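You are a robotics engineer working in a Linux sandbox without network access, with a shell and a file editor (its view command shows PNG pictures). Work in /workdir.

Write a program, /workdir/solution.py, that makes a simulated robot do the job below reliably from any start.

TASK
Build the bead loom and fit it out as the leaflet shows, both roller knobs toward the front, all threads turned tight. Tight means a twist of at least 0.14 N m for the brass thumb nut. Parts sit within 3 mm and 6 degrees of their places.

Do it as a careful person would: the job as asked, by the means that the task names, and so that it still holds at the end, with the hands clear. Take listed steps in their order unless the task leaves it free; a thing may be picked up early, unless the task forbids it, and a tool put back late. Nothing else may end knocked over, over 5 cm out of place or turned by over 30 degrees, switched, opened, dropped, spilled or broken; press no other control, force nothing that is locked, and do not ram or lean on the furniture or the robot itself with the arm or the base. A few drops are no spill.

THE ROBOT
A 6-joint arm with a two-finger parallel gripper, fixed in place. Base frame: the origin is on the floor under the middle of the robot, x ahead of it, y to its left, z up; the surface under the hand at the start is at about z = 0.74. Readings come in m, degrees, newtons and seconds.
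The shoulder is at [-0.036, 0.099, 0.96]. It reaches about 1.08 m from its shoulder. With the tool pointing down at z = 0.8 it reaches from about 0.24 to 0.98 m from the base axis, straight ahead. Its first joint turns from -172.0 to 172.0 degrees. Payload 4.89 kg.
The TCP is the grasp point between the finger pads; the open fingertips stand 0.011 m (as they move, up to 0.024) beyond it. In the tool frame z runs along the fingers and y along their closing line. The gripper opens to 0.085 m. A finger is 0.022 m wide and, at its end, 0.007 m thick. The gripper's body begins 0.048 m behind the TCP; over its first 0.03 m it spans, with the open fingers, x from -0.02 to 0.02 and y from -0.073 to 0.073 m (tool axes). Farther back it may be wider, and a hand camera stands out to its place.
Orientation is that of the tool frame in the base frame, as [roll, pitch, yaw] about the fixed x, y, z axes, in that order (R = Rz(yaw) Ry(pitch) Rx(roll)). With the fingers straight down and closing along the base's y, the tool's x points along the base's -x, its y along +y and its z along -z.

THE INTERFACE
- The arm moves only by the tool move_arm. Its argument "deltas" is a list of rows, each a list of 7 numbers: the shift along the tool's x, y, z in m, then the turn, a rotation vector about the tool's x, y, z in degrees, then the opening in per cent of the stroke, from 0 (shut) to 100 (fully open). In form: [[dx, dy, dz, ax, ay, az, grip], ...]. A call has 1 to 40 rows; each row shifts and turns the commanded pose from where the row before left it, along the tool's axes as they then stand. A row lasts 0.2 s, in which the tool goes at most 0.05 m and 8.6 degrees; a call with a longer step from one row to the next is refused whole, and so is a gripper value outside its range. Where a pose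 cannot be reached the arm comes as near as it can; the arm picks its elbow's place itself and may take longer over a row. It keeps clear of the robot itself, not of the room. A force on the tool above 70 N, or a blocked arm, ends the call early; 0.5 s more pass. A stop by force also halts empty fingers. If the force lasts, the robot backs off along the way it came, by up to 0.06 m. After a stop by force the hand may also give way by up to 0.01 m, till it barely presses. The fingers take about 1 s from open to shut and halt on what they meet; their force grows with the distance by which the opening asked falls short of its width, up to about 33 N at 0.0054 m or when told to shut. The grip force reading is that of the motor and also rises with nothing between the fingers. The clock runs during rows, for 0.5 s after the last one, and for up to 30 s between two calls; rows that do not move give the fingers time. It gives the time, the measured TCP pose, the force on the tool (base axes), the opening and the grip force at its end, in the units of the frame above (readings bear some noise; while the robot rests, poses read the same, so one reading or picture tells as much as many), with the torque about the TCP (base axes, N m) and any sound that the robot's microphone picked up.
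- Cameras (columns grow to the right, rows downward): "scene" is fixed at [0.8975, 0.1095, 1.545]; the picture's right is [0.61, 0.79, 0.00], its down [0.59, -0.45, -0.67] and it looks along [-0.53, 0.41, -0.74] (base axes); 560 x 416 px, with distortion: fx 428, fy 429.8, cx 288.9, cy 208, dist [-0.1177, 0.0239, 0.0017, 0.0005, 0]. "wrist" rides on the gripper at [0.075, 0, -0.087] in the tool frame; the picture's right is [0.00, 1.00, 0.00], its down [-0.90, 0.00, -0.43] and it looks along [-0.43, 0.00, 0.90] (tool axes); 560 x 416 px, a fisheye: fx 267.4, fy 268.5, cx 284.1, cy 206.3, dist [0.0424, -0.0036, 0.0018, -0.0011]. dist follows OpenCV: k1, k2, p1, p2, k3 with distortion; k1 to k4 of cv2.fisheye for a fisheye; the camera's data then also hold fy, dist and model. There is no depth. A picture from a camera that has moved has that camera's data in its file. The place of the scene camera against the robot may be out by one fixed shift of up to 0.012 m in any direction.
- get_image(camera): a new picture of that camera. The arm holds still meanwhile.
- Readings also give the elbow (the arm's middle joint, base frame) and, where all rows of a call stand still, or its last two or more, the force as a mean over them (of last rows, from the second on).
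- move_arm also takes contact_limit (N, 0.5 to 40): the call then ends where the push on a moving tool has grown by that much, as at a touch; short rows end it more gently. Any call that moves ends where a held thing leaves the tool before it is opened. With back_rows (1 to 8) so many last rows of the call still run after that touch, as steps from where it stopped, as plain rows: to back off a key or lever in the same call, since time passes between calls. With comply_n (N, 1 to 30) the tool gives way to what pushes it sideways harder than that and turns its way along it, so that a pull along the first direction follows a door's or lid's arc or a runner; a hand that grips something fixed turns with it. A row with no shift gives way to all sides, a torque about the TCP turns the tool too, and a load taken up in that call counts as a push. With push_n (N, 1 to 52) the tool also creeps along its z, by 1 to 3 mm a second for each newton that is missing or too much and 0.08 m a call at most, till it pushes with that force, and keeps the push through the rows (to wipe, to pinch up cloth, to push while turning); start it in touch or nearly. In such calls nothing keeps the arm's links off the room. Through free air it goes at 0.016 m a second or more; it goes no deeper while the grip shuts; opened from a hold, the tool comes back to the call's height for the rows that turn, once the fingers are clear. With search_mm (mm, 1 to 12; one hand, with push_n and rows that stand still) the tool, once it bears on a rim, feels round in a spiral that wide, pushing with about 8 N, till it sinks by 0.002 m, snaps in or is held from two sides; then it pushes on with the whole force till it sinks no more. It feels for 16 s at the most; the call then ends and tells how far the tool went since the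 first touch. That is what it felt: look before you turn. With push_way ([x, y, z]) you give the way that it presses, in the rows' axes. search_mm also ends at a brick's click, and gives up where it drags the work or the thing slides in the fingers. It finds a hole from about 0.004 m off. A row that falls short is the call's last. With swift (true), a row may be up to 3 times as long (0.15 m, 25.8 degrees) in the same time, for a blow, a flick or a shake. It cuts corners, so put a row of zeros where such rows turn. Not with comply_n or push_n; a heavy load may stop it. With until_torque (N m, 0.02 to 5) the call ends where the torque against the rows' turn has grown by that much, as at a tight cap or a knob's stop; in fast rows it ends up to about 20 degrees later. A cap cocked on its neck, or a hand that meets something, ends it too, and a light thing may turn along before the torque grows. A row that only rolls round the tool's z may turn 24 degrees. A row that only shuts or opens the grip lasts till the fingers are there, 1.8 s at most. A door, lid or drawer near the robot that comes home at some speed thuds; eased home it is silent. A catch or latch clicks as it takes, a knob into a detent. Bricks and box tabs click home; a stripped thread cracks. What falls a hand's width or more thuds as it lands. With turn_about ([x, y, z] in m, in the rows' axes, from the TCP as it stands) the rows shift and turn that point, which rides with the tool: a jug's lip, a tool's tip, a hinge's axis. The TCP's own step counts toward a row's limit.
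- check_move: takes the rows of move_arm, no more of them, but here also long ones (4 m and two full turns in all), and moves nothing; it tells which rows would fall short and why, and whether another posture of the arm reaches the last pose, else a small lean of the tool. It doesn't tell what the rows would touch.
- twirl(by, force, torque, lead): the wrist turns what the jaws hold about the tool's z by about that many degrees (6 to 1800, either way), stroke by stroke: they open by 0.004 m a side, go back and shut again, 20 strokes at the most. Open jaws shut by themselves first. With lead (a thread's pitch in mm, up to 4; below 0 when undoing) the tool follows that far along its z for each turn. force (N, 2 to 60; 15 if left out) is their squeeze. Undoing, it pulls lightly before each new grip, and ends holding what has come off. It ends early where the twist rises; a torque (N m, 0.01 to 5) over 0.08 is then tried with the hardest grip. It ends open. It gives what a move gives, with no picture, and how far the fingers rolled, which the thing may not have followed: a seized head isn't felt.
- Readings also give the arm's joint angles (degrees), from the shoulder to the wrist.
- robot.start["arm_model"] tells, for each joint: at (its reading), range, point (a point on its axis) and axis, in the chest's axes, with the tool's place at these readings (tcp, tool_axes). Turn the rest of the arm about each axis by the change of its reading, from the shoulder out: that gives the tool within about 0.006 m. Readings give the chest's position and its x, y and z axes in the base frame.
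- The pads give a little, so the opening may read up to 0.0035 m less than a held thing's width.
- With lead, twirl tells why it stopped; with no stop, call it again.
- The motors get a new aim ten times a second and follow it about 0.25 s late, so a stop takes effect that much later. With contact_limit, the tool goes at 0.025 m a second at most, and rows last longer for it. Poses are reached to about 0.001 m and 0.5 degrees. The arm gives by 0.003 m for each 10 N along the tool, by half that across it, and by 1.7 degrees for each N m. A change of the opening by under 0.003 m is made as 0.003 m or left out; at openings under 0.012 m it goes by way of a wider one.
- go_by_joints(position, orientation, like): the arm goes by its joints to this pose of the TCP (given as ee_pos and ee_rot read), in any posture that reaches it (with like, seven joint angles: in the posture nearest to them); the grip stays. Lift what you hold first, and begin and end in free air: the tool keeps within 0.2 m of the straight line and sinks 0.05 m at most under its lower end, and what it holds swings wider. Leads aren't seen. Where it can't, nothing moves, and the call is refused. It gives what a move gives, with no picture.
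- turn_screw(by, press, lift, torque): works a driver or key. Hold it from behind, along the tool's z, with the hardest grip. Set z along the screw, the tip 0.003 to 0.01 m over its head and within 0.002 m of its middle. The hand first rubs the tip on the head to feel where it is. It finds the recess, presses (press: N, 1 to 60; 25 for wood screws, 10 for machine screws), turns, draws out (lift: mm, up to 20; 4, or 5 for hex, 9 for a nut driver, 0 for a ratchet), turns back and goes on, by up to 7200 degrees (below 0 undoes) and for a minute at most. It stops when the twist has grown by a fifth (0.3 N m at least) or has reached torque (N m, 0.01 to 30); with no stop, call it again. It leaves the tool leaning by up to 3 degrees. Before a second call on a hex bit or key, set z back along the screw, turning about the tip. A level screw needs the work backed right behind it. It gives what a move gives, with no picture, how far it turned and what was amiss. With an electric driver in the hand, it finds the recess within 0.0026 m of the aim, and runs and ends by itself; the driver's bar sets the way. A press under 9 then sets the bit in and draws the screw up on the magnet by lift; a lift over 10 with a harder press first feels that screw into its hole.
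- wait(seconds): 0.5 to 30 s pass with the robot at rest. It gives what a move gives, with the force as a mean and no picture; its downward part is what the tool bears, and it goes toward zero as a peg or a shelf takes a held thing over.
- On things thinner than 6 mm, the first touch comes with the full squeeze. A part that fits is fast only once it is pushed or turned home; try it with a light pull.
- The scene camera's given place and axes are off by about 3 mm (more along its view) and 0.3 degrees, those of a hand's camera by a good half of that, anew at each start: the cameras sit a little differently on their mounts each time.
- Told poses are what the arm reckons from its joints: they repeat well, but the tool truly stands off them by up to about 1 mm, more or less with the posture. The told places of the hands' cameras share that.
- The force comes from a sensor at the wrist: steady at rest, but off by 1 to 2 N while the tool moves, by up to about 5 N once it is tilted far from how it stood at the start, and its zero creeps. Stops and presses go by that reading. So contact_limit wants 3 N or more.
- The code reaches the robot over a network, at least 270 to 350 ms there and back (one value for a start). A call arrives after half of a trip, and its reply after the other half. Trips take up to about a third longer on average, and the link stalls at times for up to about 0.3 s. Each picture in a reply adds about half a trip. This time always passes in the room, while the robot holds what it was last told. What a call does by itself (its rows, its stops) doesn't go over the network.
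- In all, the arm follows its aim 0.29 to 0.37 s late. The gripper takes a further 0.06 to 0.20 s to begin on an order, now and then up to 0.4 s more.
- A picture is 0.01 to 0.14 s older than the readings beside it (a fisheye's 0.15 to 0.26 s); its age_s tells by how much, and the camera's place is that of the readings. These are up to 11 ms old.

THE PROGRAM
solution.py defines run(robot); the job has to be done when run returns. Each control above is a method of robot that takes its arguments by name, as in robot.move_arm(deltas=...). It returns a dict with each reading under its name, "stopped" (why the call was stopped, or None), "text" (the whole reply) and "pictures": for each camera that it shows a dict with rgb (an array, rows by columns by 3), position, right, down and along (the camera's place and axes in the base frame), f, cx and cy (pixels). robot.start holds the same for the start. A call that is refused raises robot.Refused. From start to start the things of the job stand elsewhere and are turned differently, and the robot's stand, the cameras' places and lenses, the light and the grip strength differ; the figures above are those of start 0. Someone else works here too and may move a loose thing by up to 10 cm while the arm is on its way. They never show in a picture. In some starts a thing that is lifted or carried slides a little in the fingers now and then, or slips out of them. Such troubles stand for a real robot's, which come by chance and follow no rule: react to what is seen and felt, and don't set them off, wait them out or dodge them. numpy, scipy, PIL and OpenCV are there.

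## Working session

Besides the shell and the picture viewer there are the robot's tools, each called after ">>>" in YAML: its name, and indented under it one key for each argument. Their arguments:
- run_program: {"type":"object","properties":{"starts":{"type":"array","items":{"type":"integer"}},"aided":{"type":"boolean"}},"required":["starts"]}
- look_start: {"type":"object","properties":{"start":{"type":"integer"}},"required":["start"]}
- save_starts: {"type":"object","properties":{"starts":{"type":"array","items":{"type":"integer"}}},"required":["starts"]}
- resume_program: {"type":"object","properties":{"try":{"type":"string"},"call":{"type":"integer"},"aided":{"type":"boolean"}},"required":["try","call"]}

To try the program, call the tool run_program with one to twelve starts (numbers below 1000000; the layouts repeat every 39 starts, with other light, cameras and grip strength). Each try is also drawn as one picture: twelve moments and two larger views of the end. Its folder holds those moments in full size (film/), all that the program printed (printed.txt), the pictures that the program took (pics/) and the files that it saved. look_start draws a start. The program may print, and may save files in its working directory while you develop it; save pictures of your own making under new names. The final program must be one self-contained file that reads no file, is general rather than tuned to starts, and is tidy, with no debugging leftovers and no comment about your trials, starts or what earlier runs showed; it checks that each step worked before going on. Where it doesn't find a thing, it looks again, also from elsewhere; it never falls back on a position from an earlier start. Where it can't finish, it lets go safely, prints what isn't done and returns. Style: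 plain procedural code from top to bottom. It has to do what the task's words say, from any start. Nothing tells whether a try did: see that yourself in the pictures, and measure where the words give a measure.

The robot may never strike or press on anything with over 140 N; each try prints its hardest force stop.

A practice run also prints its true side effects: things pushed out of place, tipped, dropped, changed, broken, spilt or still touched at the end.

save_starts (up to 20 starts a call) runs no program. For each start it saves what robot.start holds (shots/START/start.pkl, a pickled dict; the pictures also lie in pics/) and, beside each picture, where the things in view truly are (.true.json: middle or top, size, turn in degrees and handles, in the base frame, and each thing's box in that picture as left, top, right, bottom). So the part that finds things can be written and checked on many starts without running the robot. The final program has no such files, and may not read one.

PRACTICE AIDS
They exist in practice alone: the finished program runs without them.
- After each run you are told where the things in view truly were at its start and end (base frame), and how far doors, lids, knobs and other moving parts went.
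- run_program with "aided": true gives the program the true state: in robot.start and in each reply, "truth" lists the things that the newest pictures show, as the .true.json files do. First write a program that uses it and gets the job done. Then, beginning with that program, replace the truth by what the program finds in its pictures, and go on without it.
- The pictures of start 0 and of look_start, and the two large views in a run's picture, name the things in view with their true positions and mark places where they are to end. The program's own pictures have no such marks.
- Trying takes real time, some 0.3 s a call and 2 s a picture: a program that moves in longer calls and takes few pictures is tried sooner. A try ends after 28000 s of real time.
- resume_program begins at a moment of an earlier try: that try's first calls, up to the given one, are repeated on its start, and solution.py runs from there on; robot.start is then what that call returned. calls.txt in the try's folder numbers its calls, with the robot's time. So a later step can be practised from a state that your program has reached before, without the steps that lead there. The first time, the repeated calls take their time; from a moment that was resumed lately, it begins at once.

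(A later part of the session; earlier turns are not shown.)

```bash
cd /workdir; ls; wc -l src/*.py; cat mk.sh; cat src/job.py
```

```text
__pycache__
base.py
dev.py
e1.py
e2.py
e3.py
e4.py
ed.py
fit0.pkl
geo_meas.py
meas.py
mk.sh
mon.txt
o1.txt
o2.txt
p1.py
p2.py
p3.py
pics
runs
sheet.py
shots
solution.py
solution_014.py
src
start0
t1.py
t10.py
t11.py
t12.py
t13.py
t14.py
t15.py
t16.py
t17.py
t18.py
t19.py
t2.py
t20.py
t21.py
t22.py
t23.py
t24.py
t25.py
t26.py
t3.py
t4.py
t5.py
t6.py
t7.py
t8.py
t9.py
texcal.pkl
tr.py
u.py
v
  463 src/cam.py
   61 src/devlog.py
  235 src/geo.py
  153 src/grip.py
  285 src/job.py
   66 src/kin.py
   75 src/kit.py
  161 src/look.py
  181 src/mot.py
   45 src/mot0.py
   72 src/plan.py
  123 src/track.py
 1920 total
#!/bin/bash
# ./mk.sh [run call]
cd /workdir; for f in $(cat src/ORDER) devlog; do cat src/$f.py; done > solution.py; [ -n "$2" ] && echo "RESUME = ('$1', $2)" >> solution.py; python3 -m py_compile solution.py


# ---------------------------------------------------------------- handling the parts

QUICK, GENTLE, CREEP = 0.005, 0.0015, 0.001


def track_load():
    if arm.held:
        arm.held.pose = arm.pose @ arm.hold


def lift_clear():
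    """Lift the held thing off its seat or from between its neighbours."""
    thing = arm.held
    track_load()
    body, points = carry(thing.pose, SHAPES[thing.name].points), obstacles()
    beside = points[cKDTree(body[:, :2]).query(points[:, :2])[0] < 0.008]
    height = max(0.025, beside[:, 2].max(initial=0) + 0.008 - body[:, 2].min())
    reply = move(raised(arm.pose, 0.015), raised(arm.pose, height), pace=[0.004, 0.012])
    track_load()
    if reply["stopped"]:
        raise Setback(f"the {thing.name} did not come up")


def pick_up(thing, plan):
    """Grip a thing as planned and lift it clear."""
    arm.grip = min(100, 100 * (plan.width + 2 * plan.slack) / STROKE)
    travel(backed_off(thing.pose @ plan.grasp, APPROACH))
    view = snap()
    T, score = glimpse(thing, view, [0.002, 0.002, 0.0002, 0.003, 0.003, 0.05])
    log("pick", thing.name, round(score, 2), difference(thing.pose, T) * 1e3)  # dev
    if score < 0.2 or distance(T, thing.pose) > 0.005:
        raise Setback(f"the {thing.name} is not where it was")
    check_neighbours(view, thing)
    thing.pose, goal = T, T @ plan.grasp
    move(backed_off(goal, APPROACH - 0.006), backed_off(goal, 0.003), goal, pace=[QUICK, QUICK, GENTLE], contact_limit=4)
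    if distance(arm.pose, goal) > 0.003:
        raise Setback(f"the fingers met something on their way to the {thing.name}")
    set_jaws(0)
    log("   gap", arm.gap, round(plan.width, 4), difference(goal, arm.pose) * 1e3)  # dev
    if not plan.width - 0.004 < arm.gap < plan.width + 0.002:
        raise Setback(f"the fingers did not close squarely on the {thing.name}")
    ideal = inverse(plan.grasp)
    arm.hold = nudged(ideal, difference(ideal, inverse(arm.pose) @ thing.pose) * [1, 0, 1, 0, 1, 0])
    arm.held, arm.width = thing, plan.width
    lift_clear()


def check_hold(view):
    """See how the held thing sits in the fingers now: as gripped, slid down, or swung between the pads."""
    thing, across = arm.held, arm.pose[:3, 1]
    down = unit(across * across[2] - Z)
    pads = pose(carry(arm.pose, (fingertip(arm.width) - 0.006) * Z), np.transpose([np.cross(across, down), across, down]))
    track_load()
    tried = []
    for drop, pitch in [(0, 0), (0.003, 0), (0.006, 0), (0.01, 0)] + list(itertools.product((0, 0.005), (-15, -6, 6, 15))):
        guess = pads @ shift(z=drop) @ turn(Y, pitch) @ inverse(pads) @ thing.pose
        give = [0.0003, 0.0003, 0.003 if drop or pitch else 0.0003, 0.005, 0.1 if pitch else 0.004, 0.005]
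        T, score = glimpse(thing, view, give, WIDE if pitch else NARROW, pads, guess)
        tried.append((score * (0.75 if pitch else 0.95 if drop else 1), T))
    score, thing.pose = max(tried, key=lambda t: t[0])
    log("hold", thing.name, np.round([t[0] for t in tried], 2), difference(arm.hold, inverse(arm.pose) @ thing.pose) * 1e3)  # dev
    arm.hold = inverse(arm.pose) @ thing.pose


def let_go():
    """Open the fingers a little and draw them back."""
    track_load()
    arm.held = None
    set_jaws(max(arm.gap, arm.width) + 2 * RELEASE + MM)
    move(backed_off(arm.pose, 0.015), backed_off(arm.pose, APPROACH), pace=[QUICK, 0.012])


def set_down(goal):
    """Put the held thing down at a pose."""
    thing = arm.held
    travel(raised(goal @ inverse(arm.hold), APPROACH - 0.015))
    view = snap()
    check_hold(view)
    check_neighbours(view, thing)
    T = goal @ inverse(arm.hold)
    if room_to_work(T, arm.width, RELEASE, APPROACH, obstacles()) < 0:
        raise Setback(f"the {thing.name} has slid in the fingers")
    move(raised(T, 0.02), raised(T, 0.005), raised(T, -0.004), pace=[QUICK, QUICK, CREEP], contact_limit=3.5)
    log("   down", difference(T, arm.pose) * 1e3)  # dev
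    if distance(arm.pose, T) > 0.006:
        raise Setback(f"the {thing.name} met something on its way down")
    let_go()
    thing.pose, thing.studied = goal, True


def put_aside():
    """Put the held thing down on a free place, in whatever way the grip allows."""
    thing, points = arm.held, obstacles()
    for up in [upright_axis(thing.name)] + lying_axes(thing):
        for goal in resting_places(thing, up):
            T = goal @ inverse(arm.hold)
            if angle(T[:3, 2], -Z) < 65 and room_to_work(T, arm.width, RELEASE, APPROACH, points) > 0.003:
                return set_down(goal)
    lay_down()


def lay_down():
    """Lower the held thing until it touches, over a free place if there is a way to one, and let it go."""
    thing = arm.held
    for goal in resting_places(thing, lying_axes(thing)[0]):
        over = pose([*goal[:2, 3], 0.86], thing.pose[:3, :3]) @ inverse(arm.hold)
        if route(over):
            move(*route(over))
            break
    move(raised(arm.pose, TABLE - arm.pose[2, 3]), pace=0.003, contact_limit=4)
    let_go()
    world.things.remove(thing)


# ---------------------------------------------------------------- building the loom

def check_loom(view, place):
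    """Fit the bed, and the parts that make a seat, anew."""
    T, score = glimpse(world.bed, view, [0.003, 0.003, 0.0002, 0.001, 0.001, 0.02])
    log("loom", round(score, 2), difference(world.bed.pose, T) * 1e3)  # dev
    if score < 0.2 or distance(T, world.bed.pose) > 0.004:
        raise Setback("the bed is not where it was")
    shift_bed(T)
    for host in place.hosts:
        host.part.pose, score = glimpse(host.part, view, [0.0004, 0.0004, 0.0001, 0.001, 0.001, 0.008], NARROW)
        log("   host", round(score, 2), difference(host.local, inverse(T) @ host.part.pose) * 1e3)  # dev


def work_down(T, entry):
    """Lower the tool to this pose, feeling for the way where the held thing bears on a rim."""
    searched = 1
    while True:
        above = arm.pose[2, 3] - T[2, 3]
        stages = [(entry + 0.003, QUICK), (entry - 0.003, GENTLE), (0.009, QUICK), (-0.004, CREEP)]
        stages = [(h, pace) for k, (h, pace) in enumerate(stages) if h < min([above] + [g for g, _ in stages[:k]])]
        reply = move(*(raised(T, h) for h, _ in stages), pace=[pace for _, pace in stages], contact_limit=4)
        log("   lowered", difference(T, arm.pose) * 1e3, reply["contact_force"])  # dev
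        above = arm.pose[2, 3] - T[2, 3]
        if above < 0.003:
            return
        if above > searched - 0.002:
            raise Setback(f"the {arm.held.name} did not go into its seat")
        searched = above
        reply = stand(3, push_n=9, search_mm=2.5)
        log("   searched", difference(T, arm.pose) * 1e3, reply["contact_force"], reply["text"].split("\n")[-1])  # dev
        T = pose([*arm.pose[:2, 3], T[2, 3]], T[:3, :3])
        if arm.pose[2, 3] - T[2, 3] < 0.001:
            return


def screw_down(T, entry):
    """Set the held nut on its rod and turn it tight."""
    reply = move(raised(T, entry + 0.003), raised(T, 0), pace=[QUICK, CREEP], contact_limit=4)
    log("   nut lowered", difference(T, arm.pose) * 1e3, reply["contact_force"])  # dev
    for _ in range(4):
        reply = note(arm.robot.twirl(by=1800, torque=0.2, lead=1))
        log("   twirl", difference(T, arm.pose) * 1e3, reply["stopped"], reply["text"])  # dev
        if reply["stopped"]:
            break


def seat_part(place, goal):
    """Put the held thing into its seat, at about this pose, and see that it sits there."""
    thing = arm.held
    heading = inverse(seat_pose(place)) @ goal
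    travel(raised(goal @ inverse(arm.hold), place.entry + HOVER + 0.004))
    view = snap()
    check_hold(view)
    check_loom(view, place)
    goal = seat_pose(place) @ heading
    T = goal @ inverse(arm.hold)
    if room_to_work(T, arm.width, RELEASE, place.entry + HOVER, obstacles()) < 0 or angle(T[:3, 2], -Z) > 12:
        raise Setback(f"the {thing.name} has slid in the fingers")
    move(raised(T, place.entry + HOVER), pace=0.003)
    if thing.name == "nut":
        screw_down(T, place.entry)
    else:
        work_down(T, place.entry)
    let_go()
    thing.pose = goal
    thing.pose, score = glimpse(thing, snap(), [0.0007, 0.0007, 0.003, 0.03, 0.03, 0.03])
    log("seated", thing.name, round(score, 2), difference(goal, thing.pose) * 1e3)  # dev
    thing.pose = goal
    place.part = thing


def gap_between(thing, name, T):
    """The level distance between a thing and a part of this name at the pose T."""
    body = carry(T, SHAPES[name].points)
    return cKDTree(body[:, :2]).query(carry(thing.pose, SHAPES[thing.name].edges)[:, :2])[0].min()


def next_move(place):
    """The part to handle next for this seat, the plan for it, and whether that seats it."""
    goal = seat_pose(place)
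    things = sorted(loose_parts(place.name), key=lambda t: angle(t.pose[:3, :3] @ upright_axis(t.name), Z))
    in_the_way = [t for t in loose_parts() if gap_between(t, place.name, goal) < 0.008]
    things = [t for t in things if t in in_the_way] or things
    if all(t in things[:1] for t in in_the_way):
        for planner, thing in itertools.product((plan_seating, plan_righting, plan_turning), things):
            plan = planner(thing, place)
            if plan:
                return thing, plan, planner is plan_seating
    crowding = {t: min(gap_between(t, place.name, T) for T in [goal] + [s.pose for s in things if s is not t])
                for t in loose_parts()}
    for thing in sorted(crowding, key=lambda t: crowding[t] - (t in in_the_way)):
        plan = crowding[thing] < 0.07 and plan_set_down(thing, [upright_axis(thing.name)] + lying_axes(thing))
        if plan:
            return thing, plan, False
    raise Setback(f"there is no way to take a {place.name}")


def free_hand():
    """Get the hand empty and clear of things, whatever went before."""
    for put in (put_aside, put_aside, lay_down):
        stand()
        if arm.held and arm.grip == 0 and arm.gap < 0.6 * arm.width:
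            world.things.remove(arm.held)
            arm.held = None
        if arm.held:
            try:
                lift_clear()
                put()
            except Setback as setback:
                print("Setback:", setback)
                log("SETBACK in free_hand", setback)  # dev
    if arm.grip == 0:
        set_jaws(arm.gap + 2 * RELEASE + MM)
    if arm.pose[2, 3] < CRUISE - 0.05:
        move(backed_off(arm.pose, APPROACH), pace=0.008)


def recover():
    """After a setback: free the hand and look at how things stand."""
    place = arm.pose[:3, 3]
    free_hand()
    if np.linalg.norm(place[:2] - world.bed.pose[:2, 3]) < 0.2:
        review_loom()
    review(place, 0.15)
    if missing():
        review(place, 2)


def fill(place):
    """Bring a part to this seat, trying anew after each setback."""
    setbacks = 0
    for _ in range(30):
        try:
            if not loose_parts(place.name):
                review(world.bed.pose[:3, 3], 2, 0.15 + 0.04 * setbacks, 4)
            thing, plan, seats = next_move(place)
            log("PLAN", seats, thing.name, thing.pose[:3, 3], round(plan.merit, 2), round(plan.width, 4), plan.grasp[:3, 3] * 1e3, "lean", round(angle((thing.pose @ plan.grasp)[:3, 2], -Z)), round(angle((plan.goal @ plan.grasp)[:3, 2], -Z)), plan.goal[:3, 3])  # dev
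            if not thing.studied and (not seats or thing.name == "comb"):
                look_closely(thing)
                continue
            pick_up(thing, plan)
            if seats:
                return seat_part(place, plan.goal)
            set_down(plan.goal)
        except Setback as setback:
            print("Setback:", setback)
            log("SETBACK", setback)  # dev
            setbacks += 1
            if setbacks > MOST_SETBACKS:
                break
            recover()
    raise Setback(f"the {place.name} could not be put in place")


MOST_SETBACKS = 2


def run(robot):
    arm.robot = robot
    arm.robot = Counted(robot)  # dev
    if not restore():  # dev
        learn_arm(robot.start)
        note(robot.start)
        take_stock(survey_table())
    for place in [CHEEKS[1, 1], CHEEKS[1, -1], ROLLERS[0], BRIDGES[1], NUTS[2], NUTS[3], COMBS[0]]:
        if not place.part:
            checkpoint()  # dev
            fill(place)
```

```bash
cd /workdir; cat src/geo.py src/kit.py
```

```text
import itertools
import time

import cv2
import numpy as np
from scipy.spatial import cKDTree
from scipy.spatial.distance import cdist
from scipy.spatial.transform import Rotation

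MM = 0.001
X, Y, Z = np.eye(3)


class Record:
    """A bag of named values."""

    def __init__(self, **values):
        vars(self).update(values)


class Setback(Exception):
    """A step did not work out; the text says why."""


# ---------------------------------------------------------------- poses (4 x 4 matrices)

def unit(v):
    v = np.asarray(v, float)
    return v / (np.linalg.norm(v, axis=-1, keepdims=True) + 1e-12)


def pose(place=(0, 0, 0), axes=np.eye(3)):
    T = np.eye(4)
    T[:3, :3], T[:3, 3] = axes, place
    return T


def shift(x=0.0, y=0.0, z=0.0):
    return pose((x, y, z))


def raised(T, height):
    return shift(z=height) @ T


def turn(axis, degrees):
    return pose(axes=Rotation.from_rotvec(unit(axis) * np.radians(degrees)).as_matrix())


def inverse(T):
    return pose(-T[:3, :3].T @ T[:3, 3], T[:3, :3].T)


def carry(T, points):
    return points @ T[:3, :3].T + T[:3, 3]


def nudged(T, step):
    """T shifted by step[:3] and turned about its own origin by step[3:], in outer axes."""
    return pose(T[:3, 3] + step[:3], Rotation.from_rotvec(step[3:]).as_matrix() @ T[:3, :3])


def difference(A, B):
    """The step with which nudged() takes A to B."""
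    return np.r_[B[:3, 3] - A[:3, 3], Rotation.from_matrix(B[:3, :3] @ A[:3, :3].T).as_rotvec()]


def distance(A, B):
    return np.linalg.norm(A[:3, 3] - B[:3, 3])


def angle(a, b):
    return np.degrees(np.arccos(np.clip(unit(a) @ unit(b), -1, 1)))


def swing(a, b):
    """The shortest turn that takes direction a to direction b."""
    axis = np.cross(a, b)
    return turn(axis if np.linalg.norm(axis) > 1e-9 else np.cross(a, [0.6, 0.5, 0.6]), angle(a, b))


def bearing(v):
    return np.degrees(np.arctan2(v[1], v[0]))


# ---------------------------------------------------------------- solid models

def block(colour, size, at=(0, 0, 0)):
    return Record(round=False, colour=colour, half=np.array(size) * MM / 2, at=np.array(at) * MM)


def drum(colour, width, length, at=(0, 0, 0)):
    return Record(round=True, colour=colour, half=np.array([width, width, length]) * MM / 2,
                  at=np.array(at) * MM)


def depth_outside(piece, points):
    """Signed distance of points from a block or drum."""
    d = points - piece.at
    if piece.round:
        q = np.stack([np.hypot(d[..., 0], d[..., 1]), np.abs(d[..., 2])], -1) - piece.half[1:]
    else:
        q = np.abs(d) - piece.half
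    return np.linalg.norm(np.maximum(q, 0), axis=-1) + np.minimum(q.max(-1), 0)


def clearance(shape, points):
    """Signed distance of points, given in the shape's axes, from its material."""
    d = np.min([depth_outside(p, points) for p in shape.solids], 0)
    for cut in shape.cuts:
        d = np.maximum(d, -depth_outside(cut, points))
    return d


def spread(half, spacing):
    n = max(1, round(2 * half / spacing))
    return (np.arange(n) + 0.5) * 2 / n - 1


def circle(radius, spacing):
    a = np.pi * spread(max(np.pi * radius, 6 * spacing), spacing)
    return np.stack([np.cos(a), np.sin(a), 0 * a], -1)


def piece_edges(piece, spacing):
    """Rows of (point in units of the half sizes, one face's normal, the other's)."""
    if piece.round:
        return [(r + s * Z, r, s * Z) for s in (-1, 1) for r in circle(piece.half[0], spacing)]
    rows = []
    for k, s, t in itertools.product(range(3), (-1, 1), (-1, 1)):
        along, a, b = np.roll(np.eye(3), -k, 0)
        rows += [(u * along + s * a + t * b, s * a, t * b) for u in spread(piece.half[k], spacing)]
    return rows


def piece_faces(piece, spacing):
    """Rows of (point in units of the half sizes, normal)."""
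    rows = []
    for k, s in itertools.product((2,) if piece.round else range(3), (-1, 1)):
        normal, a, b = np.roll(np.eye(3), -k, 0)
        rows += [(s * normal + u * a + v * b, s * normal)
                 for u in spread(piece.half @ a, spacing) for v in spread(piece.half @ b, spacing)
                 if not piece.round or np.hypot(u, v) < 0.9]
    if piece.round:
        rows += [(r + u * Z, r) for u in spread(piece.half[2], spacing)
                 for r in circle(piece.half[0], spacing)]
    return rows


def model(solids, cuts=(), spacing=2.5, rests=((Z, 0),), twins=(), shaded=-999):
    """A shape of solids less cuts, with sample points on its edges and faces.

    rests: each way it may lie, as (its axis that points up, the turn after which it looks alike).
    twins: the axes about which half a turn changes only details of its look.
    shaded: the height below which its edges are lost in its shadow.
    """
    shape = Record(solids=solids, cuts=list(cuts), spacing=spacing * MM, rests=rests, templates={},
                   twins=[np.eye(4)] + [turn(axis, 180) for axis in twins])
    edges, faces, colours = [], [], []
    for piece in shape.solids + shape.cuts:
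        at, a, b = np.array(piece_edges(piece, shape.spacing)).transpose(1, 0, 2)
        points = piece.at + piece.half * at
        filled = sum(clearance(shape, points + 0.1 * MM * (s * a + t * b)) < 0
                     for s in (-1, 1) for t in (-1, 1))
        keep = (filled == 1) | (filled == 2) & (piece.half[2] < 0.1 * MM)
        edges.append(np.hstack([points, np.cross(a, b)])[keep & (points[:, 2] > shaded * MM)])
    for piece in solids:
        at, normals = np.array(piece_faces(piece, 1.6 * shape.spacing)).transpose(1, 0, 2)
        points = piece.at + piece.half * at
        keep = (clearance(shape, points + 0.03 * MM * normals) > 0) \
            & (clearance(shape, points - 0.03 * MM * normals) < 0)
        faces.append(np.hstack([points, normals])[keep])
        colours += [piece.colour] * keep.sum()
    shape.edges, shape.tangents = np.hsplit(np.vstack(edges), 2)
    shape.faces, shape.normals = np.hsplit(np.vstack(faces), 2)
    shape.colours = np.array(colours)
    shape.points = np.vstack([shape.edges, shape.faces])
    shape.core = shape.faces - 2.5 * MM * shape.normals
    shape.core = shape.core[clearance(shape, shape.core) < -2 * MM]
    shape.radius = np.linalg.norm(shape.points, axis=1).max()
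    return shape


def passage(piece, starts, ways):
    """Where rays enter and leave a block or drum, as lengths along them."""
    d = starts - piece.at
    ways = np.where(np.abs(ways) < 1e-9, 1e-9, ways)
    a, b = (-piece.half - d) / ways, (piece.half - d) / ways
    enter, leave = np.minimum(a, b).max(-1), np.maximum(a, b).min(-1)
    if piece.round:
        flat = ways[:, 0] ** 2 + ways[:, 1] ** 2
        middle = -(d[:, 0] * ways[:, 0] + d[:, 1] * ways[:, 1]) / flat
        room = middle ** 2 - (d[:, 0] ** 2 + d[:, 1] ** 2 - piece.half[0] ** 2) / flat
        half = np.sqrt(np.maximum(room, 0))
        enter, leave = np.maximum(enter, middle - half), np.minimum(leave, middle + half)
    return np.maximum(enter, 0), leave


def screened(shape, points, eye):
    """Which points the shape hides from the eye (all in the shape's axes)."""
    ways = unit(eye - points)
    hollows = [passage(cut, points, ways) for cut in shape.cuts]
    hidden = np.zeros(len(points), bool)
    for piece in shape.solids:
        enter, leave = passage(piece, points, ways)
        length = leave - enter
        for a, b in hollows:
            length = length - np.maximum(np.minimum(leave, b) - np.maximum(enter, a), 0)
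        hidden |= length > 0.15 * MM
    return hidden


def outline(shape, eye):
    """Points and directions of the edges and round flanks that the eye sees."""
    points, tangents = [shape.edges], [shape.tangents]
    for piece in shape.solids:
        way = (eye - piece.at) * [1, 1, 0]
        if not piece.round or piece.half[2] < MM or np.linalg.norm(way) < 1.5 * piece.half[0]:
            continue
        c = piece.half[0] / np.linalg.norm(way)
        along = spread(piece.half[2], shape.spacing)[:, None] * Z
        for side in (-1, 1):
            out = c * unit(way) + side * np.sqrt(1 - c * c) * unit([-way[1], way[0], 0])
            points.append(piece.at + piece.half * (along + out))
            tangents.append(0 * along + Z)
    points, tangents = np.vstack(points), np.vstack(tangents)
    seen = ~screened(shape, points, eye)
    return points[seen], tangents[seen]


def facing(shape, eye):
    """Points and colours of the faces that the eye sees."""
    seen = (np.sum(unit(eye - shape.faces) * shape.normals, 1) > 0.3) & (shape.colours != ANY)
    seen[seen] = ~screened(shape, shape.faces[seen], eye)
    return shape.faces[seen], shape.colours[seen]


# ---------------------------------------------------------------- the kit (models in mm)

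TABLE = 0.74
PINE, WALNUT, FELT, BRASS, RED, BLUE, TEAL, PINK, PLAIN, TOOTHED, BLACK, ANY = range(12)
# Per colour: hue and its spread (degrees), least and greatest saturation (log-RGB), greatest brightness.
PALETTE = np.array([[-55, 10, 0.2, 0.58, 999], [-32, 11, 0.12, 0.6, 999], [113, 35, 0.04, 0.18, 999],
                    [-76, 10, 0.48, 4, 999], [-2, 12, 0.55, 4, 999], [120, 15, 0.3, 4, 999],
                    [180, 20, 0.3, 4, 999], [25, 13, 0.28, 4, 999], [0, 1e4, -1, 0.1, 999],
                    [0, 1e4, -1, 0.2, 999], [0, 1e4, -1, 0.2, 80]], np.float32)
TOOTH_PITCH = 0.00286
BOARDS = ("bed", "tray", "comb block")
PARTS = {"roller": 2, "bridge": 2, "cheek": 4, "tin": 1, "red spool": 1, "blue spool": 1,
         "needle case": 1, "nut": 4, "comb": 2}
TWO_ENDED = ("red spool", "blue spool")
HOLDERS = {"roller": "chocks", "needle case": "ring"}
STROKE = 0.085
CORNERS = list(itertools.product((-1, 1), (1, -1)))
HALF_UP = unit([1, 0, 1])

SHAPES = {
    "bed": model([block(PINE, (291.5, 135.5, 19.5), (0, 0, -10.25))]
                 + [drum(ANY, 5.4, 87, (92 * x, 42 * y, 38)) for x, y in CORNERS]
                 + [drum(PINE, 5.6, 24, (x, 44, 11.5)) for x in (-46, 0)],
                 [block(ANY, (59, 20.5, 5.5), (108 * x, 42 * y, -3.25)) for x, y in CORNERS]
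                 + [drum(ANY, 46.9, 5.5, (0, -25, -3.25)), drum(ANY, 15.6, 12.5, (46, 44, -6.75))],
                 4, [(Z, 180)], [Z], -19),
    "tray": model([block(PINE, (220, 260, 8)), block(FELT, (212, 252, 0.1), (0, 0, 4.05))],
                  [], 7, [(Z, 180)], [], -3.9),
    "comb block": model([block(PINE, (80, 70, 8))],
                        [block(ANY, (7.5, 50, 6), (22.5 * x, 0, 1)) for x in (-1, 1)], 3, [(Z, 180)]),
    "ring": model([drum(PINE, 24.5, 14, (0, 0, -23))], [drum(ANY, 16.5, 14, (0, 0, -23))]),
    "chocks": model([block(PINE, (12, 4.5, 6), (-6, 14.5 * y, 29 * z)) for y, z in CORNERS]),
    "cheek": model([block(PINE, (56.7, 17.7, 62.8))],
                   [drum(ANY, 6.7, 62.8, (-16, 0, 0)), block(ANY, (8.7, 17.7, 15.6), (13, 0, 23.6))],
                   2.5, [(Z, 180), (Y, 180), (X, 180), (unit([0, 5, 2]), 360)], [X, Y, Z]),
    "bridge": model([block(WALNUT, (52.7, 101.7, 11.6))],
                    [block(ANY, (33, 67.3, 11.6), (9.85, 0, 0)), block(ANY, (6.8, 49.4, 9), (-16.5, 0, 1.3))]
                    + [drum(ANY, 6.8, 11.6, (-16.5, 42 * y, 0)) for y in (-1, 1)], 2.5, [(Z, 360)], [X]),
    "roller": model([drum(WALNUT, 24, 64), drum(ANY, 6.6, 103.6, (0, 0, -0.2)), drum(TEAL, 22.7, 14, (0, 0, -59))],
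                    [], 2.5, [(X, 360)]),
    "comb": model([block(ANY, (5.9, 48, 18.5), (0, 0, -1.75)), block(TOOTHED, (5.9, 48, 3.5), (0, 0, 9.25))],
                  [], 2, [(Z, 180), (X, 360)]),
    "tin": model([drum(PINK, 43.6, 17.9, (0, 0, -4.05)), drum(PLAIN, 45.3, 7.8, (0, 0, 8.8)),
                  drum(ANY, 35.5, 0.1, (0, 0, 12.75))], [], 2.5, [(Z, 0), (unit([1, 0, 3]), 360)]),
    "needle case": model([drum(BRASS, 13.8, 44.2, (0, 0, -7.9)), drum(BLACK, 14.1, 15, (0, 0, 21.7))],
                         [], 2, [(Z, 0), (X, 360)]),
    "nut": model([drum(BRASS, 21.2, 10, (0, 0, 1.7)), drum(BRASS, 14, 3.6, (0, 0, -5.1))],
                 [drum(ANY, 6.1, 13.6, (0, 0, -0.1))], 2, [(Z, 0), (-Z, 0), (X, 360)]),
}
for spool, thread in (("red spool", RED), ("blue spool", BLUE)):
    SHAPES[spool] = model([drum(thread, 24.7, 31)] + [drum(PINE, 26, 2.2, (0, 0, z)) for z in (-16.6, 16.6)],
                          [drum(ANY, 6.8, 35.4)], 2, [(Z, 0), (X, 180), (HALF_UP, 360)])


def fingertip(gap):
    """How far the fingertips stand beyond the TCP at this opening."""
    return np.sqrt(0.0575 ** 2 - (gap / 2 - 0.0055) ** 2) - 0.0339


def hand_blocks(gap):
    """The fingers, their links and the palm in tool axes, as (low corner, high corner)."""
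    y, z = gap / 2 / MM, fingertip(gap) / MM
    wide = max(y + 32, 64)
    side = [((-11, y, z - 38), (11, y + 7.5, z)),
            ((-8, y + 7, z - 38), (8, y + 13, z - 9)),
            ((-14, y + 1, z - 58), (14, y + 17, z - 37)),
            ((-14, y + 17, z - 58), (14, y + 32, z - 44)),
            ((-20, min(y, 14), -90), (20, wide, z - 56))]
    other = [((a[0], -b[1], a[2]), (b[0], -a[1], b[2])) for a, b in side]
    return np.array(side + other + [((-32, -38, -90), (32, 38, -64))]) * MM


WRIST_BLOCKS = np.array([((-44, -44, -230), (44, 44, -90)), ((30, -30, -140), (104, 30, -70))]) * MM
```

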